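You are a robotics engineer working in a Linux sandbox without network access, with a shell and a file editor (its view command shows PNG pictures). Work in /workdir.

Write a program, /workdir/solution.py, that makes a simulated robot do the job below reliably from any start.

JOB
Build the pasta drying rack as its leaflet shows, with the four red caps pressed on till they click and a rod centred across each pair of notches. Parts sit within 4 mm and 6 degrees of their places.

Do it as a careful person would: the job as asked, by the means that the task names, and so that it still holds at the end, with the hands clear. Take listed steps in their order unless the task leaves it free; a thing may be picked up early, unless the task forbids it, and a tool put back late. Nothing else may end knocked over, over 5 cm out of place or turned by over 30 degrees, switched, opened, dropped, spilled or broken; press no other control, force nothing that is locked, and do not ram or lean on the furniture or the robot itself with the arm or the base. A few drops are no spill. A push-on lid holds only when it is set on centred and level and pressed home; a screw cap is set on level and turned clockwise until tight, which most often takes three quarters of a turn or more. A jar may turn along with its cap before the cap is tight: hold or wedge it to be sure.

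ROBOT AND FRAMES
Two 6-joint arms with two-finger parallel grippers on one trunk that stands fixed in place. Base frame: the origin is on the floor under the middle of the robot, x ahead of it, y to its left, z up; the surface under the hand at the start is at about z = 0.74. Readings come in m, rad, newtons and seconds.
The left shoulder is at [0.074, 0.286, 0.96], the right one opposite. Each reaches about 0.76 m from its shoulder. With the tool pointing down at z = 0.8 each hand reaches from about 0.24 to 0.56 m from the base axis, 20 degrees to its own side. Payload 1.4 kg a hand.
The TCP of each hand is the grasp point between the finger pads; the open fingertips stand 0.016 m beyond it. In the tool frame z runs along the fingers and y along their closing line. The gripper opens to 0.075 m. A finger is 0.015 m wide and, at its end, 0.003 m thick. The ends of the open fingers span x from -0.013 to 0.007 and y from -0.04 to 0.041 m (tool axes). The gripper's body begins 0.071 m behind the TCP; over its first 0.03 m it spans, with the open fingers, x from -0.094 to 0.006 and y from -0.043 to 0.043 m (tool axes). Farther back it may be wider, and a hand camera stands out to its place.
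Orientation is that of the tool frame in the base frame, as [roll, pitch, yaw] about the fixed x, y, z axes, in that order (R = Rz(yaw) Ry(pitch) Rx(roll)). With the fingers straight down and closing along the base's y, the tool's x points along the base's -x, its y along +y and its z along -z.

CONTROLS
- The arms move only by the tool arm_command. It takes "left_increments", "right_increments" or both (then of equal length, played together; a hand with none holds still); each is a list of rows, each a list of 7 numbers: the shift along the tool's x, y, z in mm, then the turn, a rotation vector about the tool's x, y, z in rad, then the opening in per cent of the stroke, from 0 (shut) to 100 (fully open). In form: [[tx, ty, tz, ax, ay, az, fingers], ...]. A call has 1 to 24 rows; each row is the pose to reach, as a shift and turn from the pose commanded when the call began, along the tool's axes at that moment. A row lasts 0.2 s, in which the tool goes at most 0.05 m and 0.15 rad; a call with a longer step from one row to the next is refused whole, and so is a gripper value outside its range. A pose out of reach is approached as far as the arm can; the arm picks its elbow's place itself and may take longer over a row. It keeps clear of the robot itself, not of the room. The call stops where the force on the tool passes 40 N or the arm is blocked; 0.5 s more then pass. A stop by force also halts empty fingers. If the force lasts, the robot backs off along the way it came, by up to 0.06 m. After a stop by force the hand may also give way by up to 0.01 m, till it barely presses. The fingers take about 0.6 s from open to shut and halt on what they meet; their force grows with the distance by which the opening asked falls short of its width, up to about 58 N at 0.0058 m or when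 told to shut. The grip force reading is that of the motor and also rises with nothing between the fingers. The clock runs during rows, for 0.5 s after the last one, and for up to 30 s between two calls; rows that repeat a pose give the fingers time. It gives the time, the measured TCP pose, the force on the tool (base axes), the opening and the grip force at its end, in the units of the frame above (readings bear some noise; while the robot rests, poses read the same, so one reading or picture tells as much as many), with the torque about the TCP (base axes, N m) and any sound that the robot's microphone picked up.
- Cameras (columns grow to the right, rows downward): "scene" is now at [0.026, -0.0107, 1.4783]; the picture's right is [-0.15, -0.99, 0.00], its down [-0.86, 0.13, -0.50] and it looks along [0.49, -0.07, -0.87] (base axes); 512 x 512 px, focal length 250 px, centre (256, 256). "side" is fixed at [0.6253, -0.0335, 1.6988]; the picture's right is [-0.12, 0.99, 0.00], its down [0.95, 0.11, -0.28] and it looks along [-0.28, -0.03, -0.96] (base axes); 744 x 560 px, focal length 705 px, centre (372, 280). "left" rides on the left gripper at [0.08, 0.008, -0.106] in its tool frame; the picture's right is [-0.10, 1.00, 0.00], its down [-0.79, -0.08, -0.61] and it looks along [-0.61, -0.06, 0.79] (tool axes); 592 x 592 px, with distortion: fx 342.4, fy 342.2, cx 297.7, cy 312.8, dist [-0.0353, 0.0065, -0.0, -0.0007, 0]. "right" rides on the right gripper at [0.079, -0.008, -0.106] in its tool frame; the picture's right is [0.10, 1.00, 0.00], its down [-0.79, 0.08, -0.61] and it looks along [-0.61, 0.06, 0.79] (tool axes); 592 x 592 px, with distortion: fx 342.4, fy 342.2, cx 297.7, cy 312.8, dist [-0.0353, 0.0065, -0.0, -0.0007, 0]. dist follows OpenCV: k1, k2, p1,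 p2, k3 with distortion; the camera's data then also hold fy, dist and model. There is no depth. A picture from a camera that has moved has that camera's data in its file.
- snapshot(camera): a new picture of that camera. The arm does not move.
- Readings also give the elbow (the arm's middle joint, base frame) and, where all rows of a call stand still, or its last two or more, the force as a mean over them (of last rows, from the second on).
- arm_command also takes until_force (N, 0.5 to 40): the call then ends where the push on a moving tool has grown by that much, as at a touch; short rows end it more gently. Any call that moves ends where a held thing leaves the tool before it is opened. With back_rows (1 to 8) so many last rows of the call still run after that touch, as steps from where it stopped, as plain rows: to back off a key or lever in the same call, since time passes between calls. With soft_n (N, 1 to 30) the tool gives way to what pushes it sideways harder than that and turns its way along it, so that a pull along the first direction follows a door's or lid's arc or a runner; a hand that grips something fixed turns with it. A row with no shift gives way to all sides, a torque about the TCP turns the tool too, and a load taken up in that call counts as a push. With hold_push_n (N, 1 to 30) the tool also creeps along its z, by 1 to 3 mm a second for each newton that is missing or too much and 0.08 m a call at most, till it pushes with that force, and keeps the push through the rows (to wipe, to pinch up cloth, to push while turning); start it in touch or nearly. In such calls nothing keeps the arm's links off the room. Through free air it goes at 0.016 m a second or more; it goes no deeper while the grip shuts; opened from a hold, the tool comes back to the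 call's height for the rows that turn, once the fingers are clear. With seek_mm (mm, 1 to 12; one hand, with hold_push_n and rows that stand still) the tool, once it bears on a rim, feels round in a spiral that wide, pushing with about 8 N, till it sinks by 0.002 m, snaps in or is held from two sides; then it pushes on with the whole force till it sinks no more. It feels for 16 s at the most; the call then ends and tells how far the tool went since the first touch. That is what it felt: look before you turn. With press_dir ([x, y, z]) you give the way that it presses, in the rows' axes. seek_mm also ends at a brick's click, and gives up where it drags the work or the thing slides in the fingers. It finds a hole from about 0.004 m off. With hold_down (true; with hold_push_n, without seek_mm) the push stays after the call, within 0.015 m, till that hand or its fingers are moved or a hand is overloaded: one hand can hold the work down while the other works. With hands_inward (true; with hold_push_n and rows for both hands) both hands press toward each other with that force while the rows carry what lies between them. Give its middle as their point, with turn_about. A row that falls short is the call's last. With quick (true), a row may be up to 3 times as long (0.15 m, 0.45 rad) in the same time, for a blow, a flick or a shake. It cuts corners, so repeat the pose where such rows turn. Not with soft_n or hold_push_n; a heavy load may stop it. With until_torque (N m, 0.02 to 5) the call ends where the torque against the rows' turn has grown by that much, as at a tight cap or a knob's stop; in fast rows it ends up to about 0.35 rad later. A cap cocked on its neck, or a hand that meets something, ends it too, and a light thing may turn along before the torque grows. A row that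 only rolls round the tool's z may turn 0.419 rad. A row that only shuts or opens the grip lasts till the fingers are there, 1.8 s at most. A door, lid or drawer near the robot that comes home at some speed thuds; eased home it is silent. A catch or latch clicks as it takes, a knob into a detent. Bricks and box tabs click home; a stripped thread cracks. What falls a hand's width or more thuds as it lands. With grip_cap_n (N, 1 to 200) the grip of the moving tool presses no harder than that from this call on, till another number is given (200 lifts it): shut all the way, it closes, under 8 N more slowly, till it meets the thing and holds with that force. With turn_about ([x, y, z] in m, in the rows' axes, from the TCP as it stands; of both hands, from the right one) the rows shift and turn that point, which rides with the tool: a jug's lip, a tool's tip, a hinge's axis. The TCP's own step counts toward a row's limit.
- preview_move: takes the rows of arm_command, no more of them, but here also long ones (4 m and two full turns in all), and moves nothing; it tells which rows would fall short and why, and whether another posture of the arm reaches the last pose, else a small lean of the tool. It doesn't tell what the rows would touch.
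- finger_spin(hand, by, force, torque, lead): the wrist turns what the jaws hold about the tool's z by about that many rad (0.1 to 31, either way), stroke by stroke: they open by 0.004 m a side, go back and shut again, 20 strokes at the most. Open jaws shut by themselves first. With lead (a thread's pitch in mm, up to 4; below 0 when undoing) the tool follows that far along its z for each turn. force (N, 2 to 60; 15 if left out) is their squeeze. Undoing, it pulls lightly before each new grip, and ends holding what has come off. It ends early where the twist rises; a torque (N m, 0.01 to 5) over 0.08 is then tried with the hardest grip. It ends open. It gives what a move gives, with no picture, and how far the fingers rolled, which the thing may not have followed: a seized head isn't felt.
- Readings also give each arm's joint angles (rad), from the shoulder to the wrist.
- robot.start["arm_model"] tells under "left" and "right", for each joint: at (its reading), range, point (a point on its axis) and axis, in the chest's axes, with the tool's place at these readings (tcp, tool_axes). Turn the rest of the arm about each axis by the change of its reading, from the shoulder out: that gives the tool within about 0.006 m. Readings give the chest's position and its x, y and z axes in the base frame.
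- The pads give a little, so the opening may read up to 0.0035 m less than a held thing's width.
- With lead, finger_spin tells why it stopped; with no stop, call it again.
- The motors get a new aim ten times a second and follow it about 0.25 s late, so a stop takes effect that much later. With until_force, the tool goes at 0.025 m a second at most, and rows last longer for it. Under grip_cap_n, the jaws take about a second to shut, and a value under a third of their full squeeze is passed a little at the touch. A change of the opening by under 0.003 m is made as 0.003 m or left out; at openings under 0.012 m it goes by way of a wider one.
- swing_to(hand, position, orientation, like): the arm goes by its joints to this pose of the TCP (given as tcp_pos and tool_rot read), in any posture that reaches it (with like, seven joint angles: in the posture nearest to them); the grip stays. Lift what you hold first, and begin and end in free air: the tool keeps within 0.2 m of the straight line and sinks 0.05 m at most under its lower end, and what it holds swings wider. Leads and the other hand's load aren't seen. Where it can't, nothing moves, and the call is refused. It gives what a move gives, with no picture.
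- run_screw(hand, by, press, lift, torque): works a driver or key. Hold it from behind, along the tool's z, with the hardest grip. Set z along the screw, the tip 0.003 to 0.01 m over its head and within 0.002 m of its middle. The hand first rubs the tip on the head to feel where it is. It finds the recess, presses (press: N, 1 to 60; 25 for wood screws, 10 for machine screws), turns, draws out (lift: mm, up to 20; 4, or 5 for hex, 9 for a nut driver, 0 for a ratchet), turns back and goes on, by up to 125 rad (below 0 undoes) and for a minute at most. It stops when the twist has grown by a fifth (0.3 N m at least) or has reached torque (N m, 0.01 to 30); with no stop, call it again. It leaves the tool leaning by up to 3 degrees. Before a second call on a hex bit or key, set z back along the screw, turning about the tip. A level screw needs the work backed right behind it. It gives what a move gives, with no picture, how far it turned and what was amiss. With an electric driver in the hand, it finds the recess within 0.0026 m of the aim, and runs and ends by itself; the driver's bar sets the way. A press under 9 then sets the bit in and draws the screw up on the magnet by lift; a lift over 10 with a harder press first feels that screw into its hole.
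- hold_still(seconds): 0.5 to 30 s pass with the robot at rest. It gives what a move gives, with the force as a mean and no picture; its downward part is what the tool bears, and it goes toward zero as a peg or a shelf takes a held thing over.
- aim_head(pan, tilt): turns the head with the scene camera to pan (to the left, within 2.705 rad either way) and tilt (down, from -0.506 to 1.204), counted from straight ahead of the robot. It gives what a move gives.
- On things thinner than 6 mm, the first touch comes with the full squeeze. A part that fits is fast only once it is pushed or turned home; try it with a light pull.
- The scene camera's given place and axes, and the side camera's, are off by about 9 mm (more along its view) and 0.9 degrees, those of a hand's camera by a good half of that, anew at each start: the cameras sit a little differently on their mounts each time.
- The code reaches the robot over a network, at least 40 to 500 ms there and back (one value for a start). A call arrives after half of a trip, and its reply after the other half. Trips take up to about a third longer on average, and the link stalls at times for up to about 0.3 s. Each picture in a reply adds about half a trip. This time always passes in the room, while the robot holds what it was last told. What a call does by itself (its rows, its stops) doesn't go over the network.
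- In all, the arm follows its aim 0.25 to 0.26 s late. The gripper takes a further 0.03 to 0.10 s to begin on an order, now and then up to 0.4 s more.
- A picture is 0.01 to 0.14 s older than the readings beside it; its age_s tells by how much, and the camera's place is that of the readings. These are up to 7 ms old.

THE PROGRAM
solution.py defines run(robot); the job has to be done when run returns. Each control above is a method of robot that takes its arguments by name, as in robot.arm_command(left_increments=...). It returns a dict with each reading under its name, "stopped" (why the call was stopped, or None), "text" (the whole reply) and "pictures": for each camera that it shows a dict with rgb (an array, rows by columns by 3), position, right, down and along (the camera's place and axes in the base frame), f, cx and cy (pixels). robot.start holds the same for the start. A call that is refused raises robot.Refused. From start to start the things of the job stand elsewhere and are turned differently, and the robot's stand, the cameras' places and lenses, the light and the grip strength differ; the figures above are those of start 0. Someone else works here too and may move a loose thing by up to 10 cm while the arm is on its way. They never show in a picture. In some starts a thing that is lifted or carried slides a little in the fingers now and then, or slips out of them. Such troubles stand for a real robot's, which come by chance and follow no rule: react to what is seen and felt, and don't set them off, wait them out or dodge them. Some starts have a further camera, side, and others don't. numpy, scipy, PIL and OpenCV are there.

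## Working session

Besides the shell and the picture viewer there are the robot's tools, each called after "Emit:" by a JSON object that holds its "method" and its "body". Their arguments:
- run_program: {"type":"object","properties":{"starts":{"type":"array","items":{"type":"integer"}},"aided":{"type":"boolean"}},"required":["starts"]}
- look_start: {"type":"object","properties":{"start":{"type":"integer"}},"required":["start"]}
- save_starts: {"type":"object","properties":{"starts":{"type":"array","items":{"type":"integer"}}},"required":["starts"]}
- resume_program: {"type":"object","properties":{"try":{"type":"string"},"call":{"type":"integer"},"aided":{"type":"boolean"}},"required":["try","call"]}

Start 0 reads:
clock: 0.0
left_tcp_pos: [0.2714, 0.0468, 0.9815]
left_tool_rot: [3.142, 0.017, 3.137]
left_force: [0.4, 0.5, 0.1]
left_torque: [-0.03, -0.01, -0.01]
left_opening: 0.075
left_gripper_force: 0.0
left_joint angles: [0.787, 0.328, 0.0, 1.433, 1.368, 1.583, 0.782]
left_elbow: [0.134, 0.226, 1.2103]
right_tcp_pos: [0.3518, -0.2802, 0.9812]
right_tool_rot: [3.131, 0.012, -3.14]
right_force: [-0.5, -0.5, -0.6]
right_torque: [0.01, -0.01, -0.01]
right_opening: 0.075
right_gripper_force: 0.1
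right_joint angles: [0.054, 0.234, 0.0, 1.555, 1.339, 1.562, 0.052]
right_elbow: [0.1411, -0.296, 1.217]
chest position: [-0.0001, 0.0, 0.9598]
chest axes: [[1.0, 0.0, 0.0], [0.0, 1.0, 0.0], [0.0, 0.0, 1.0]]
head pan, tilt: [-0.147, 1.049]
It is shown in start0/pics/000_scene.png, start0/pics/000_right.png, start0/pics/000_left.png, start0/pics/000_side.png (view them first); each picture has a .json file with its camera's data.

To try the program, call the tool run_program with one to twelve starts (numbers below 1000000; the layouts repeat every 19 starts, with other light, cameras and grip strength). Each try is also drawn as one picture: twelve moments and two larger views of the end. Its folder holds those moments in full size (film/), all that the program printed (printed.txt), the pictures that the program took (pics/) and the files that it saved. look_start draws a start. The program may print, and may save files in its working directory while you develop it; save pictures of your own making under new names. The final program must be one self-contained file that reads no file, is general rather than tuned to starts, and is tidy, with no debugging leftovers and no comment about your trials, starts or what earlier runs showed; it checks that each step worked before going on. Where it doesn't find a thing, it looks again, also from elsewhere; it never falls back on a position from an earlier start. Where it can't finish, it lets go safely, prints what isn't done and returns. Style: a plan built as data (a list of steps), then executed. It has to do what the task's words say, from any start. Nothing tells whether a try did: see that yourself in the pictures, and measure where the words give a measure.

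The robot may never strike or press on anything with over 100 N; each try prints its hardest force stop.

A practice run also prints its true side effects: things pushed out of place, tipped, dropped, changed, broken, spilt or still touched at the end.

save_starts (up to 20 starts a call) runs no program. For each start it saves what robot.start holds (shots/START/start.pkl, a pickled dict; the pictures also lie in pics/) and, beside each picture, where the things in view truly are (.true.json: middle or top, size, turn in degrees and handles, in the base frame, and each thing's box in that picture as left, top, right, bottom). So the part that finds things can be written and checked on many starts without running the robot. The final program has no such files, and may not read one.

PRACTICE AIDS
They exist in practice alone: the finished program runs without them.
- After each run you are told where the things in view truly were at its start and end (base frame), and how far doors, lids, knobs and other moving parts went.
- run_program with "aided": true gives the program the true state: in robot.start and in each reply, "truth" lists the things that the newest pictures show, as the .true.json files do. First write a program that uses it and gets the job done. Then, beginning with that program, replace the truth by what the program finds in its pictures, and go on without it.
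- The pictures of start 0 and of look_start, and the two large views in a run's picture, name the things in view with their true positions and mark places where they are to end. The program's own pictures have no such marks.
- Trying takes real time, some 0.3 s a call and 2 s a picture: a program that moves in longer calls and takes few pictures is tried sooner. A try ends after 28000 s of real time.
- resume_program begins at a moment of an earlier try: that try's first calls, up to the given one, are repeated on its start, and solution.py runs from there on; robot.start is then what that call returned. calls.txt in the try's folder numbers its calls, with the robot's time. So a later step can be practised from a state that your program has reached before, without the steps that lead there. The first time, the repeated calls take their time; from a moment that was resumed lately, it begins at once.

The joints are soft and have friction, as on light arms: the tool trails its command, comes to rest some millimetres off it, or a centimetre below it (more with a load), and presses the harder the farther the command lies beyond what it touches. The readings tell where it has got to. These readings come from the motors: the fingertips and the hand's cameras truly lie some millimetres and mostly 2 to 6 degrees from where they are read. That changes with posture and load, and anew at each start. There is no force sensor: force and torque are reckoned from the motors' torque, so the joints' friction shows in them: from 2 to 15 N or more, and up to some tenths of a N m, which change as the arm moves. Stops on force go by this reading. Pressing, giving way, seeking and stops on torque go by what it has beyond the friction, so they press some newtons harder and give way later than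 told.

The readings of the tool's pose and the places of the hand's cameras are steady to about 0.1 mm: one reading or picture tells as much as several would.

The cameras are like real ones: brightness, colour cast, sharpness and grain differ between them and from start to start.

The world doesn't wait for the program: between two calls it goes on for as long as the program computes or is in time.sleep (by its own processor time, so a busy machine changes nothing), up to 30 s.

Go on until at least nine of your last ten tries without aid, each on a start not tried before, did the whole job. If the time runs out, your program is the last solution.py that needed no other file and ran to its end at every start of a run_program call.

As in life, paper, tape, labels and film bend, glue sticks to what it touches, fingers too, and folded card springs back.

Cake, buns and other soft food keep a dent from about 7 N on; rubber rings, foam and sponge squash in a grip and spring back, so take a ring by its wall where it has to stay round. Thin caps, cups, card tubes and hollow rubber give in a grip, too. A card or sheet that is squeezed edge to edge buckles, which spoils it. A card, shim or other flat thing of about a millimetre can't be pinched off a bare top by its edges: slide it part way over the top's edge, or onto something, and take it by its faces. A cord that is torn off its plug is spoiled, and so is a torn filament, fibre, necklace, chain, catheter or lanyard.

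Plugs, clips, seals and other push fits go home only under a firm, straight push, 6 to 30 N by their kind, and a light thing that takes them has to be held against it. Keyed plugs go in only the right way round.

```bash
cd /workdir; ls -laR . | head -50; nproc; free -g; python3 -c "import numpy, scipy, cv2, PIL; print(numpy.__version__, scipy.__version__, cv2.__version__, PIL.__version__)"; for f in start0/pics/*.json; do echo $f; cat $f; echo; done
```

```text
.:
total 16
drwxr-xr-x  4 agent agent 4096 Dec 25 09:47 .
drwxr-xr-x 22 root  root  4096 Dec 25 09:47 ..
drwxr-xr-x  2 agent agent 4096 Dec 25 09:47 pics
drwxr-xr-x  3 agent agent 4096 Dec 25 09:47 start0

./pics:
total 8
drwxr-xr-x 2 agent agent 4096 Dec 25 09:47 .
drwxr-xr-x 4 agent agent 4096 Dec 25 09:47 ..

./start0:
total 12
drwxr-xr-x 3 agent agent 4096 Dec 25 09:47 .
drwxr-xr-x 4 agent agent 4096 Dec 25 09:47 ..
drwxr-xr-x 2 agent agent 4096 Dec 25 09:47 pics

./start0/pics:
total 1660
drwxr-xr-x 2 agent agent   4096 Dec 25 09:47 .
drwxr-xr-x 3 agent agent   4096 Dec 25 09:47 ..
-rw-r--r-- 1 agent agent    275 Jan  1  1970 000_left.json
-rw-r--r-- 1 agent agent 387831 Jan  1  1970 000_left.png
-rw-r--r-- 1 agent agent    271 Jan  1  1970 000_right.json
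-rw-r--r-- 1 agent agent 415333 Jan  1  1970 000_right.png
-rw-r--r-- 1 agent agent    197 Jan  1  1970 000_scene.json
-rw-r--r-- 1 agent agent 331347 Jan  1  1970 000_scene.png
-rw-r--r-- 1 agent agent    199 Jan  1  1970 000_side.json
-rw-r--r-- 1 agent agent 533165 Jan  1  1970 000_side.png
2
               total        used        free      shared  buff/cache   available
Mem:               3           0           3           0           0           3
Swap:              0           0           0
2.3.5 1.16.1 4.12.0 12.3.0
start0/pics/000_left.json
{"position": [0.1897, 0.0545, 1.0867], "right": [0.1035, 0.9946, 0.003], "down": [0.7753, -0.0825, 0.6263], "along": [0.6232, -0.0624, -0.7796], "f": 342.4, "cx": 297.7, "cy": 312.8, "fy": 342.2, "dist": [-0.0353, 0.0065, -0.0, -0.0007, 0], "model": "radial", "age_s": 0.047}
start0/pics/000_right.json
{"position": [0.2708, -0.2891, 1.0857], "right": [-0.0987, 0.995, 0.01], "down": [0.7791, 0.071, 0.6229], "along": [0.619, 0.0693, -0.7822], "f": 342.4, "cx": 297.7, "cy": 312.8, "fy": 342.2, "dist": [-0.0353, 0.0065, -0.0, -0.0007, 0], "model": "radial", "age_s": 0.045}
start0/pics/000_scene.json
{"position": [0.026, -0.0107, 1.4783], "right": [-0.1466, -0.9892, 0.0], "down": [-0.8578, 0.1271, -0.498], "along": [0.4927, -0.073, -0.8671], "f": 249.5, "cx": 256.0, "cy": 256.0, "age_s": 0.043}
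start0/pics/000_side.json
{"position": [0.6253, -0.0335, 1.6988], "right": [-0.1175, 0.9931, 0.0], "down": [0.9524, 0.1127, -0.2832], "along": [-0.2813, -0.0333, -0.9591], "f": 704.6, "cx": 372.0, "cy": 280.0, "age_s": 0.028}
```

View /workdir/start0/pics/000_scene.png

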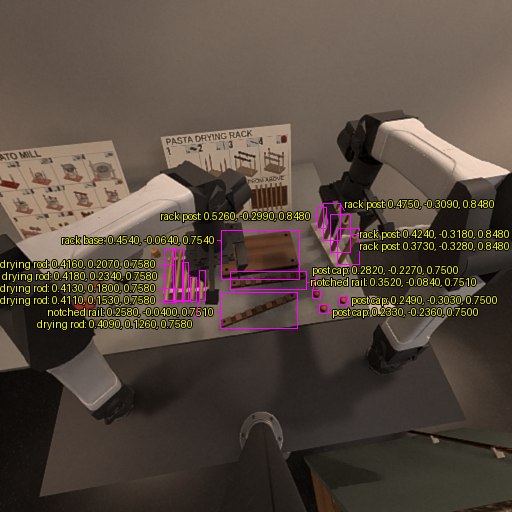

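View /workdir/start0/pics/000_right.png

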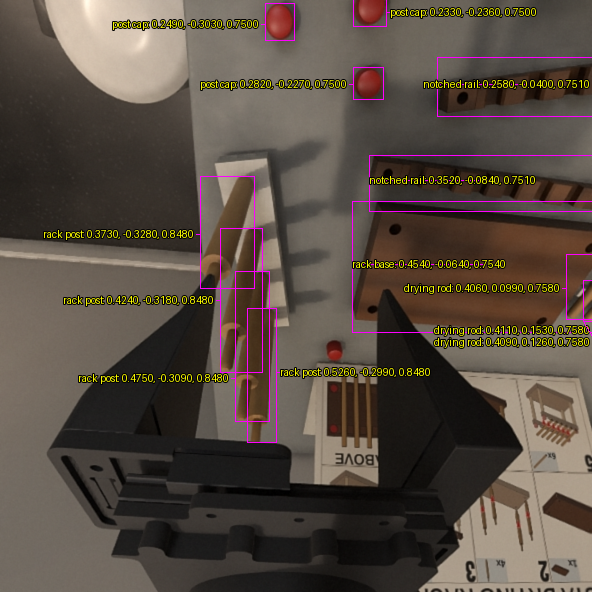

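View /workdir/start0/pics/000_left.png

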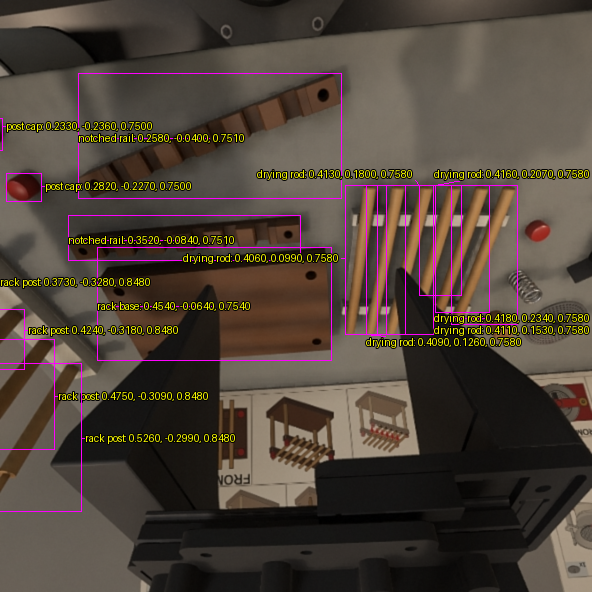

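View /workdir/start0/pics/000_side.png

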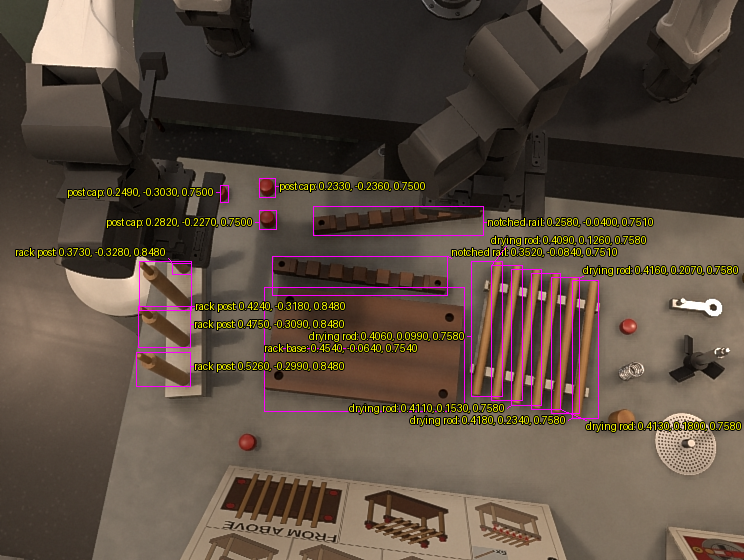

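Emit:
{"method": "save_starts", "body": {"starts": [0,1,2,3,4,5,6,7,8,9,10,11,12,13,14,15,16,17,18]}}

```text
shots/0: start.pkl, pics/000_scene.true.json, pics/000_right.true.json, pics/000_left.true.json, pics/000_side.true.json
shots/1: start.pkl, pics/000_scene.true.json, pics/000_right.true.json, pics/000_left.true.json, pics/000_side.true.json
shots/2: start.pkl, pics/000_scene.true.json, pics/000_right.true.json, pics/000_left.true.json, pics/000_side.true.json
shots/3: start.pkl, pics/000_scene.true.json, pics/000_right.true.json, pics/000_left.true.json, pics/000_side.true.json
shots/4: start.pkl, pics/000_scene.true.json, pics/000_right.true.json, pics/000_left.true.json, pics/000_side.true.json
shots/5: start.pkl, pics/000_scene.true.json, pics/000_right.true.json, pics/000_left.true.json, pics/000_side.true.json
shots/6: start.pkl, pics/000_scene.true.json, pics/000_right.true.json, pics/000_left.true.json, pics/000_side.true.json
shots/7: start.pkl, pics/000_scene.true.json, pics/000_right.true.json, pics/000_left.true.json, pics/000_side.true.json
shots/8: start.pkl, pics/000_scene.true.json, pics/000_right.true.json, pics/000_left.true.json, pics/000_side.true.json
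shots/9: start.pkl, pics/000_scene.true.json, pics/000_right.true.json, pics/000_left.true.json, pics/000_side.true.json
shots/10: start.pkl, pics/000_scene.true.json, pics/000_right.true.json, pics/000_left.true.json, pics/000_side.true.json
shots/11: start.pkl, pics/000_scene.true.json, pics/000_right.true.json, pics/000_left.true.json, pics/000_side.true.json
shots/12: start.pkl, pics/000_scene.true.json, pics/000_right.true.json, pics/000_left.true.json, pics/000_side.true.json
shots/13: start.pkl, pics/000_scene.true.json, pics/000_right.true.json, pics/000_left.true.json, pics/000_side.true.json
shots/14: start.pkl, pics/000_scene.true.json, pics/000_right.true.json, pics/000_left.true.json, pics/000_side.true.json
shots/15: start.pkl, pics/000_scene.true.json, pics/000_right.true.json, pics/000_left.true.json, pics/000_side.true.json
shots/16: start.pkl, pics/000_scene.true.json, pics/000_right.true.json, pics/000_left.true.json, pics/000_side.true.json
shots/17: start.pkl, pics/000_scene.true.json, pics/000_right.true.json, pics/000_left.true.json, pics/000_side.true.json
shots/18: start.pkl, pics/000_scene.true.json, pics/000_right.true.json, pics/000_left.true.json, pics/000_side.true.json
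```

```bash
cd /workdir; ls shots/*/pics | head -40; for f in shots/0/pics/*.true.json; do echo $f; cat $f; echo; done; python3 -c "
import pickle
s=pickle.load(open('shots/0/start.pkl','rb'))
for k,v in s.items():
    if k=='pictures':
        for c,p in v.items(): print(c,{a:(b if a!='rgb' else b.shape) for a,b in p.items()})
    else: print(k,repr(v))
"
```

```text
shots/0/pics:
000_left.json
000_left.png
000_left.true.json
000_right.json
000_right.png
000_right.true.json
000_scene.json
000_scene.png
000_scene.true.json
000_side.json
000_side.png
000_side.true.json

shots/1/pics:
000_left.json
000_left.png
000_left.true.json
000_right.json
000_right.png
000_right.true.json
000_scene.json
000_scene.png
000_scene.true.json
000_side.json
000_side.png
000_side.true.json

shots/10/pics:
000_left.json
000_left.png
000_left.true.json
000_right.json
000_right.png
000_right.true.json
000_scene.json
000_scene.png
000_scene.true.json
000_side.json
000_side.png
shots/0/pics/000_left.true.json
{"time_s": 0.0, "things": [{"name": "rack base", "centre": [0.454, -0.064, 0.754], "size": [0.256, 0.14, 0.028], "yaw": -90.0, "tilt": 0, "foot_top_z": [0.74, 0.768], "box": [97, 247, 331, 360]}, {"name": "rack post", "centre": [0.373, -0.328, 0.848], "size": [0.018, 0.018, 0.205], "yaw": -80.0, "tilt": 0, "foot_top_z": [0.746, 0.951], "box": [-22, 275, -12, 295]}, {"name": "rack post", "centre": [0.424, -0.318, 0.848], "size": [0.018, 0.018, 0.205], "yaw": -80.0, "tilt": 0, "foot_top_z": [0.746, 0.951], "box": [-22, 309, 24, 369]}, {"name": "rack post", "centre": [0.475, -0.309, 0.848], "size": [0.018, 0.018, 0.205], "yaw": -80.0, "tilt": 0, "foot_top_z": [0.746, 0.951], "box": [-22, 339, 54, 449]}, {"name": "rack post", "centre": [0.526, -0.299, 0.848], "size": [0.018, 0.018, 0.205], "yaw":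 -80.0, "tilt": 0, "foot_top_z": [0.746, 0.951], "box": [-19, 363, 81, 511]}, {"name": "notched rail", "centre": [0.352, -0.084, 0.751], "size": [0.244, 0.02, 0.022], "yaw": -91.0, "tilt": 0, "foot_top_z": [0.74, 0.762], "box": [68, 215, 300, 260]}, {"name": "notched rail", "centre": [0.258, -0.04, 0.751], "size": [0.244, 0.02, 0.022], "yaw": -77.0, "tilt": 0, "foot_top_z": [0.74, 0.762], "box": [78, 73, 341, 198]}, {"name": "drying rod", "centre": [0.418, 0.234, 0.758], "size": [0.012, 0.19, 0.012], "yaw": -95.0, "tilt": 0, "foot_top_z": [0.752, 0.764], "box": [451, 185, 517, 324]}, {"name": "drying rod", "centre": [0.416, 0.207, 0.758], "size": [0.012, 0.19, 0.012], "yaw": -95.0, "tilt": 0, "foot_top_z": [0.752, 0.764], "box": [435, 185, 489, 312]}, {"name": "drying rod", "centre": [0.413, 0.18, 0.758], "size": [0.012, 0.19, 0.012], "yaw": -95.0, "tilt": 0, "foot_top_z": [0.752, 0.764], "box": [419, 185, 461, 295]}, {"name": "drying rod", "centre": [0.411, 0.153, 0.758], "size": [0.012, 0.19, 0.012], "yaw": -95.0, "tilt": 0, "foot_top_z": [0.752, 0.764], "box": [386, 185, 433, 334]}, {"name": "drying rod", "centre": [0.409, 0.126, 0.758], "size": [0.012, 0.19, 0.012], "yaw": -95.0, "tilt": 0, "foot_top_z": [0.752, 0.764], "box": [366, 185, 405, 334]}, {"name": "drying rod", "centre": [0.406, 0.099, 0.758], "size": [0.012, 0.19, 0.012], "yaw": -95.0, "tilt": 0, "foot_top_z": [0.752, 0.764], "box": [345, 185, 377, 334]}, {"name": "post cap", "centre": [0.233, -0.236, 0.75], "size": [0.022, 0.022, 0.021], "yaw": 161.0, "tilt": 0, "foot_top_z": [0.74, 0.761], "box": [-20, 118, 2, 150]}, {"name": "post cap", "centre": [0.282, -0.227, 0.75], "size": [0.022, 0.022, 0.021], "yaw": 61.0, "tilt": 0, "foot_top_z": [0.74, 0.761], "box": [6, 173, 41, 201]}, {"name": "post cap", "centre":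 [0.249, -0.303, 0.75], "size": [0.022, 0.022, 0.021], "yaw": 89.0, "tilt": 0, "foot_top_z": [0.74, 0.761]}]}
shots/0/pics/000_right.true.json
{"time_s": 0.0, "things": [{"name": "rack base", "centre": [0.454, -0.064, 0.754], "size": [0.256, 0.14, 0.028], "yaw": -90.0, "tilt": 0, "foot_top_z": [0.74, 0.768], "box": [352, 201, 616, 332]}, {"name": "rack post", "centre": [0.373, -0.328, 0.848], "size": [0.018, 0.018, 0.205], "yaw": -80.0, "tilt": 0, "foot_top_z": [0.746, 0.951], "box": [200, 176, 254, 288]}, {"name": "rack post", "centre": [0.424, -0.318, 0.848], "size": [0.018, 0.018, 0.205], "yaw": -80.0, "tilt": 0, "foot_top_z": [0.746, 0.951], "box": [220, 228, 262, 372]}, {"name": "rack post", "centre": [0.475, -0.309, 0.848], "size": [0.018, 0.018, 0.205], "yaw": -80.0, "tilt": 0, "foot_top_z": [0.746, 0.951], "box": [235, 271, 269, 421]}, {"name": "rack post", "centre": [0.526, -0.299, 0.848], "size": [0.018, 0.018, 0.205], "yaw": -80.0, "tilt": 0, "foot_top_z": [0.746, 0.951], "box": [247, 308, 276, 442]}, {"name": "notched rail", "centre": [0.352, -0.084, 0.751], "size": [0.244, 0.02, 0.022], "yaw": -91.0, "tilt": 0, "foot_top_z": [0.74, 0.762], "box": [369, 155, 615, 211]}, {"name": "notched rail", "centre": [0.258, -0.04, 0.751], "size": [0.244, 0.02, 0.022], "yaw": -77.0, "tilt": 0, "foot_top_z": [0.74, 0.762], "box": [437, 57, 613, 116]}, {"name": "drying rod", "centre": [0.418, 0.234, 0.758], "size": [0.012, 0.19, 0.012], "yaw": -95.0, "tilt": 0, "foot_top_z": [0.752, 0.764]}, {"name": "drying rod", "centre": [0.416, 0.207, 0.758], "size": [0.012, 0.19, 0.012], "yaw": -95.0, "tilt": 0, "foot_top_z": [0.752, 0.764]}, {"name": "drying rod", "centre": [0.413, 0.18, 0.758], "size": [0.012, 0.19, 0.012], "yaw": -95.0, "tilt": 0, "foot_top_z": [0.752, 0.764]}, {"name":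 "drying rod", "centre": [0.411, 0.153, 0.758], "size": [0.012, 0.19, 0.012], "yaw": -95.0, "tilt": 0, "foot_top_z": [0.752, 0.764], "box": [600, 302, 616, 324]}, {"name": "drying rod", "centre": [0.409, 0.126, 0.758], "size": [0.012, 0.19, 0.012], "yaw": -95.0, "tilt": 0, "foot_top_z": [0.752, 0.764], "box": [583, 280, 616, 321]}, {"name": "drying rod", "centre": [0.406, 0.099, 0.758], "size": [0.012, 0.19, 0.012], "yaw": -95.0, "tilt": 0, "foot_top_z": [0.752, 0.764], "box": [566, 254, 616, 319]}, {"name": "post cap", "centre": [0.233, -0.236, 0.75], "size": [0.022, 0.022, 0.021], "yaw": 161.0, "tilt": 0, "foot_top_z": [0.74, 0.761], "box": [353, -5, 386, 26]}, {"name": "post cap", "centre": [0.282, -0.227, 0.75], "size": [0.022, 0.022, 0.021], "yaw": 61.0, "tilt": 0, "foot_top_z": [0.74, 0.761], "box": [353, 67, 383, 99]}, {"name": "post cap", "centre": [0.249, -0.303, 0.75], "size": [0.022, 0.022, 0.021], "yaw": 89.0, "tilt": 0, "foot_top_z": [0.74, 0.761], "box": [265, 3, 294, 40]}]}
shots/0/pics/000_scene.true.json
{"time_s": 0.0, "things": [{"name": "rack base", "centre": [0.454, -0.064, 0.754], "size": [0.256, 0.14, 0.028], "yaw": -90.0, "tilt": 0, "foot_top_z": [0.74, 0.768], "box": [221, 230, 299, 279]}, {"name": "rack post", "centre": [0.373, -0.328, 0.848], "size": [0.018, 0.018, 0.205], "yaw": -80.0, "tilt": 0, "foot_top_z": [0.746, 0.951], "box": [337, 228, 359, 264]}, {"name": "rack post", "centre": [0.424, -0.318, 0.848], "size": [0.018, 0.018, 0.205], "yaw": -80.0, "tilt": 0, "foot_top_z": [0.746, 0.951], "box": [330, 214, 350, 252]}, {"name": "rack post", "centre": [0.475, -0.309, 0.848], "size": [0.018, 0.018, 0.205], "yaw": -80.0, "tilt": 0, "foot_top_z": [0.746, 0.951], "box": [323, 203, 340, 240]}, {"name": "rack post", "centre": [0.526, -0.299, 0.848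], "size": [0.018, 0.018, 0.205], "yaw": -80.0, "tilt": 0, "foot_top_z": [0.746, 0.951], "box": [317, 207, 326, 228]}, {"name": "notched rail", "centre": [0.352, -0.084, 0.751], "size": [0.244, 0.02, 0.022], "yaw": -91.0, "tilt": 0, "foot_top_z": [0.74, 0.762], "box": [230, 271, 306, 289]}, {"name": "notched rail", "centre": [0.258, -0.04, 0.751], "size": [0.244, 0.02, 0.022], "yaw": -77.0, "tilt": 0, "foot_top_z": [0.74, 0.762], "box": [220, 292, 297, 328]}, {"name": "drying rod", "centre": [0.418, 0.234, 0.758], "size": [0.012, 0.19, 0.012], "yaw": -95.0, "tilt": 0, "foot_top_z": [0.752, 0.764], "box": [164, 249, 175, 302]}, {"name": "drying rod", "centre": [0.416, 0.207, 0.758], "size": [0.012, 0.19, 0.012], "yaw": -95.0, "tilt": 0, "foot_top_z": [0.752, 0.764], "box": [173, 248, 183, 301]}, {"name": "drying rod", "centre": [0.413, 0.18, 0.758], "size": [0.012, 0.19, 0.012], "yaw": -95.0, "tilt": 0, "foot_top_z": [0.752, 0.764], "box": [182, 262, 188, 301]}, {"name": "drying rod", "centre": [0.411, 0.153, 0.758], "size": [0.012, 0.19, 0.012], "yaw": -95.0, "tilt": 0, "foot_top_z": [0.752, 0.764], "box": [190, 277, 196, 301]}, {"name": "drying rod", "centre": [0.409, 0.126, 0.758], "size": [0.012, 0.19, 0.012], "yaw": -95.0, "tilt": 0, "foot_top_z": [0.752, 0.764], "box": [199, 270, 205, 300]}, {"name": "drying rod", "centre": [0.406, 0.099, 0.758], "size": [0.012, 0.19, 0.012], "yaw": -95.0, "tilt": 0, "foot_top_z": [0.752, 0.764]}, {"name": "post cap", "centre": [0.233, -0.236, 0.75], "size": [0.022, 0.022, 0.021], "yaw": 161.0, "tilt": 0, "foot_top_z": [0.74, 0.761], "box": [319, 304, 328, 313]}, {"name": "post cap", "centre": [0.282, -0.227, 0.75], "size": [0.022, 0.022, 0.021], "yaw": 61.0, "tilt": 0, "foot_top_z": [0.74, 0.761], "box": [312, 290, 320, 298]}, {"name":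 "post cap", "centre": [0.249, -0.303, 0.75], "size": [0.022, 0.022, 0.021], "yaw": 89.0, "tilt": 0, "foot_top_z": [0.74, 0.761], "box": [339, 296, 347, 304]}]}
shots/0/pics/000_side.true.json
{"time_s": 0.0, "things": [{"name": "rack base", "centre": [0.454, -0.064, 0.754], "size": [0.256, 0.14, 0.028], "yaw": -90.0, "tilt": 0, "foot_top_z": [0.74, 0.768], "box": [264, 287, 464, 411]}, {"name": "rack post", "centre": [0.373, -0.328, 0.848], "size": [0.018, 0.018, 0.205], "yaw": -80.0, "tilt": 0, "foot_top_z": [0.746, 0.951], "box": [172, 263, 191, 274]}, {"name": "rack post", "centre": [0.424, -0.318, 0.848], "size": [0.018, 0.018, 0.205], "yaw": -80.0, "tilt": 0, "foot_top_z": [0.746, 0.951], "box": [139, 261, 191, 310]}, {"name": "rack post", "centre": [0.475, -0.309, 0.848], "size": [0.018, 0.018, 0.205], "yaw": -80.0, "tilt": 0, "foot_top_z": [0.746, 0.951], "box": [138, 306, 190, 347]}, {"name": "rack post", "centre": [0.526, -0.299, 0.848], "size": [0.018, 0.018, 0.205], "yaw": -80.0, "tilt": 0, "foot_top_z": [0.746, 0.951], "box": [136, 352, 190, 386]}, {"name": "notched rail", "centre": [0.352, -0.084, 0.751], "size": [0.244, 0.02, 0.022], "yaw": -91.0, "tilt": 0, "foot_top_z": [0.74, 0.762], "box": [272, 256, 447, 295]}, {"name": "notched rail", "centre": [0.258, -0.04, 0.751], "size": [0.244, 0.02, 0.022], "yaw": -77.0, "tilt": 0, "foot_top_z": [0.74, 0.762], "box": [313, 206, 483, 235]}, {"name": "drying rod", "centre": [0.418, 0.234, 0.758], "size": [0.012, 0.19, 0.012], "yaw": -95.0, "tilt": 0, "foot_top_z": [0.752, 0.764], "box": [572, 280, 598, 418]}, {"name": "drying rod", "centre": [0.416, 0.207, 0.758], "size": [0.012, 0.19, 0.012], "yaw": -95.0, "tilt": 0, "foot_top_z": [0.752, 0.764], "box": [551, 277, 579, 413]}, {"name": "drying rod", "centre": [0.413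, 0.18, 0.758], "size": [0.012, 0.19, 0.012], "yaw": -95.0, "tilt": 0, "foot_top_z": [0.752, 0.764], "box": [531, 273, 560, 409]}, {"name": "drying rod", "centre": [0.411, 0.153, 0.758], "size": [0.012, 0.19, 0.012], "yaw": -95.0, "tilt": 0, "foot_top_z": [0.752, 0.764], "box": [511, 269, 541, 405]}, {"name": "drying rod", "centre": [0.409, 0.126, 0.758], "size": [0.012, 0.19, 0.012], "yaw": -95.0, "tilt": 0, "foot_top_z": [0.752, 0.764], "box": [491, 265, 522, 400]}, {"name": "drying rod", "centre": [0.406, 0.099, 0.758], "size": [0.012, 0.19, 0.012], "yaw": -95.0, "tilt": 0, "foot_top_z": [0.752, 0.764], "box": [471, 261, 502, 396]}, {"name": "post cap", "centre": [0.233, -0.236, 0.75], "size": [0.022, 0.022, 0.021], "yaw": 161.0, "tilt": 0, "foot_top_z": [0.74, 0.761], "box": [259, 178, 275, 197]}, {"name": "post cap", "centre": [0.282, -0.227, 0.75], "size": [0.022, 0.022, 0.021], "yaw": 61.0, "tilt": 0, "foot_top_z": [0.74, 0.761], "box": [259, 210, 276, 229]}, {"name": "post cap", "centre": [0.249, -0.303, 0.75], "size": [0.022, 0.022, 0.021], "yaw": 89.0, "tilt": 0, "foot_top_z": [0.74, 0.761], "box": [220, 185, 228, 202]}]}
stopped None
text 'clock: 0.0\nleft_tcp_pos: [0.2714, 0.0468, 0.9815]\nleft_tool_rot: [3.142, 0.017, 3.137]\nleft_force: [0.4, 0.5, 0.1]\nleft_torque: [-0.03, -0.01, -0.01]\nleft_opening: 0.075\nleft_gripper_force: 0.0\nleft_joint angles: [0.787, 0.328, 0.0, 1.433, 1.368, 1.583, 0.782]\nleft_elbow: [0.134, 0.226, 1.2103]\nright_tcp_pos: [0.3518, -0.2802, 0.9812]\nright_tool_rot: [3.131, 0.012, -3.14]\nright_force: [-0.5, -0.5, -0.6]\nright_torque: [0.01, -0.01, -0.01]\nright_opening: 0.075\nright_gripper_force: 0.1\nright_joint angles: [0.054, 0.234, 0.0, 1.555, 1.339, 1.562, 0.052]\nright_elbow: [0.1411, -0.296, 1.217]\nchest position: [-0.0001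, 0.0, 0.9598]\nchest axes: [[1.0, 0.0, 0.0], [0.0, 1.0, 0.0], [0.0, 0.0, 1.0]]\nhead pan, tilt: [-0.147, 1.049]'
clock 0.0
left_tcp_pos [0.2714, 0.0468, 0.9815]
left_tool_rot [3.142, 0.017, 3.137]
left_force [0.4, 0.5, 0.1]
left_torque [-0.03, -0.01, -0.01]
left_opening 0.075
left_gripper_force 0.0
left_joint angles [0.787, 0.328, 0.0, 1.433, 1.368, 1.583, 0.782]
left_elbow [0.134, 0.226, 1.2103]
right_tcp_pos [0.3518, -0.2802, 0.9812]
right_tool_rot [3.131, 0.012, -3.14]
right_force [-0.5, -0.5, -0.6]
right_torque [0.01, -0.01, -0.01]
right_opening 0.075
right_gripper_force 0.1
right_joint angles [0.054, 0.234, 0.0, 1.555, 1.339, 1.562, 0.052]
right_elbow [0.1411, -0.296, 1.217]
chest position [-0.0001, 0.0, 0.9598]
chest axes [[1.0, 0.0, 0.0], [0.0, 1.0, 0.0], [0.0, 0.0, 1.0]]
head pan, tilt [-0.147, 1.049]
scene {'position': array([ 0.026 , -0.0107,  1.4783]), 'right': array([-0.1466, -0.9892,  0.    ]), 'down': array([-0.8578,  0.1271, -0.498 ]), 'along': array([ 0.4927, -0.073 , -0.8671]), 'f': 249.5, 'cx': 256.0, 'cy': 256.0, 'age_s': 0.043, 'rgb': (512, 512, 3)}
right {'position': array([ 0.2708, -0.2891,  1.0857]), 'right': array([-0.0987,  0.995 ,  0.01  ]), 'down': array([0.7791, 0.071 , 0.6229]), 'along': array([ 0.619 ,  0.0693, -0.7822]), 'f': 342.4, 'cx': 297.7, 'cy': 312.8, 'fy': 342.2, 'dist': array([-0.0353,  0.0065, -0.    , -0.0007,  0.    ]), 'model': 'radial', 'age_s': 0.045, 'rgb': (592, 592, 3)}
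left {'position': array([0.1897, 0.0545, 1.0867]), 'right': array([0.1035, 0.9946, 0.003 ]), 'down': array([ 0.7753, -0.0825,  0.6263]), 'along': array([ 0.6232, -0.0624, -0.7796]), 'f': 342.4, 'cx': 297.7, 'cy': 312.8, 'fy': 342.2, 'dist': array([-0.0353,  0.0065, -0.    , -0.0007,  0.    ]), 'model': 'radial', 'age_s': 0.047, 'rgb': (592, 592, 3)}
side {'position': array([ 0.6253, -0.0335,  1.6988]), 'right': array([-0.1175,  0.9931,  0.    ]), 'down': array([ 0.9524,  0.1127, -0.2832]), 'along': array([-0.2813, -0.0333, -0.9591]), 'f': 704.6, 'cx': 372.0, 'cy': 280.0, 'age_s': 0.028, 'rgb': (560, 744, 3)}
arm_model {'left': {'at': [0.78732, 0.32795, 0.0, 1.43344, 1.36816, 1.58301, 0.78138], 'range': [[-2.58309, 3.01942], [-1.53589, 2.05949], [0.0, 0.0], [0.03491, 3.05433], [-1.53589, 1.53589], [0.03491, 3.10669], [-2.05949, 2.05949]], 'point': [[0.06, 0.3, -0.0409], [0.0741, 0.2858, 0.0], [0.0741, 0.2858, 0.0], [0.1341, 0.2256, 0.2499], [0.3119, 0.0471, 0.2624], [0.3404, 0.0185, 0.1889], [0.3131, 0.0465, 0.1531]], 'axis': [[0.0, 0.0, -1.0], [0.7085, 0.7057, 0.0], [0.0, 0.0, 0.0], [0.7085, 0.7057, 0.0], [0.7085, 0.7057, 0.0], [0.7057, -0.7085, 0.012], [-0.0171, -0.0001, 0.9999]], 'slides': [False, False, False, False, False, False, False], 'tcp': [0.2714, 0.0467, 0.0214], 'tool_axes': [[-0.9998, 0.0059, -0.0171], [0.0059, 1.0, 0.0002], [0.0171, 0.0001, -0.9999]]}, 'right': {'at': [0.05393, 0.23457, 0.0, 1.55544, 1.33937, 1.56137, 0.05253], 'range': [[-2.58309, 3.01942], [-1.53589, 2.05949], [0.0, 0.0], [0.03491, 3.05433], [-1.53589, 1.53589], [0.03491, 3.10669], [-2.05949, 2.05949]], 'point': [[0.06, -0.3, -0.0409], [0.08, -0.2989, 0.0], [0.08, -0.2989, 0.0], [0.1413, -0.2956, 0.2568], [0.3931, -0.282, 0.2621], [0.4334, -0.2798, 0.1885], [0.3944, -0.2816, 0.1528]], 'axis':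 [[0.0, 0.0, 1.0], [-0.054, 0.9985, 0.0], [0.0, 0.0, 0.0], [-0.054, 0.9985, 0.0], [-0.054, 0.9985, 0.0], [-0.9985, -0.054, -0.0123], [0.0117, 0.0101, -0.9999]], 'slides': [False, False, False, False, False, False, False], 'tcp': [0.3519, -0.2803, 0.0213], 'tool_axes': [[-0.9999, -0.0014, -0.0118], [-0.0016, 0.9999, 0.0101], [0.0117, 0.0101, -0.9999]]}}
```

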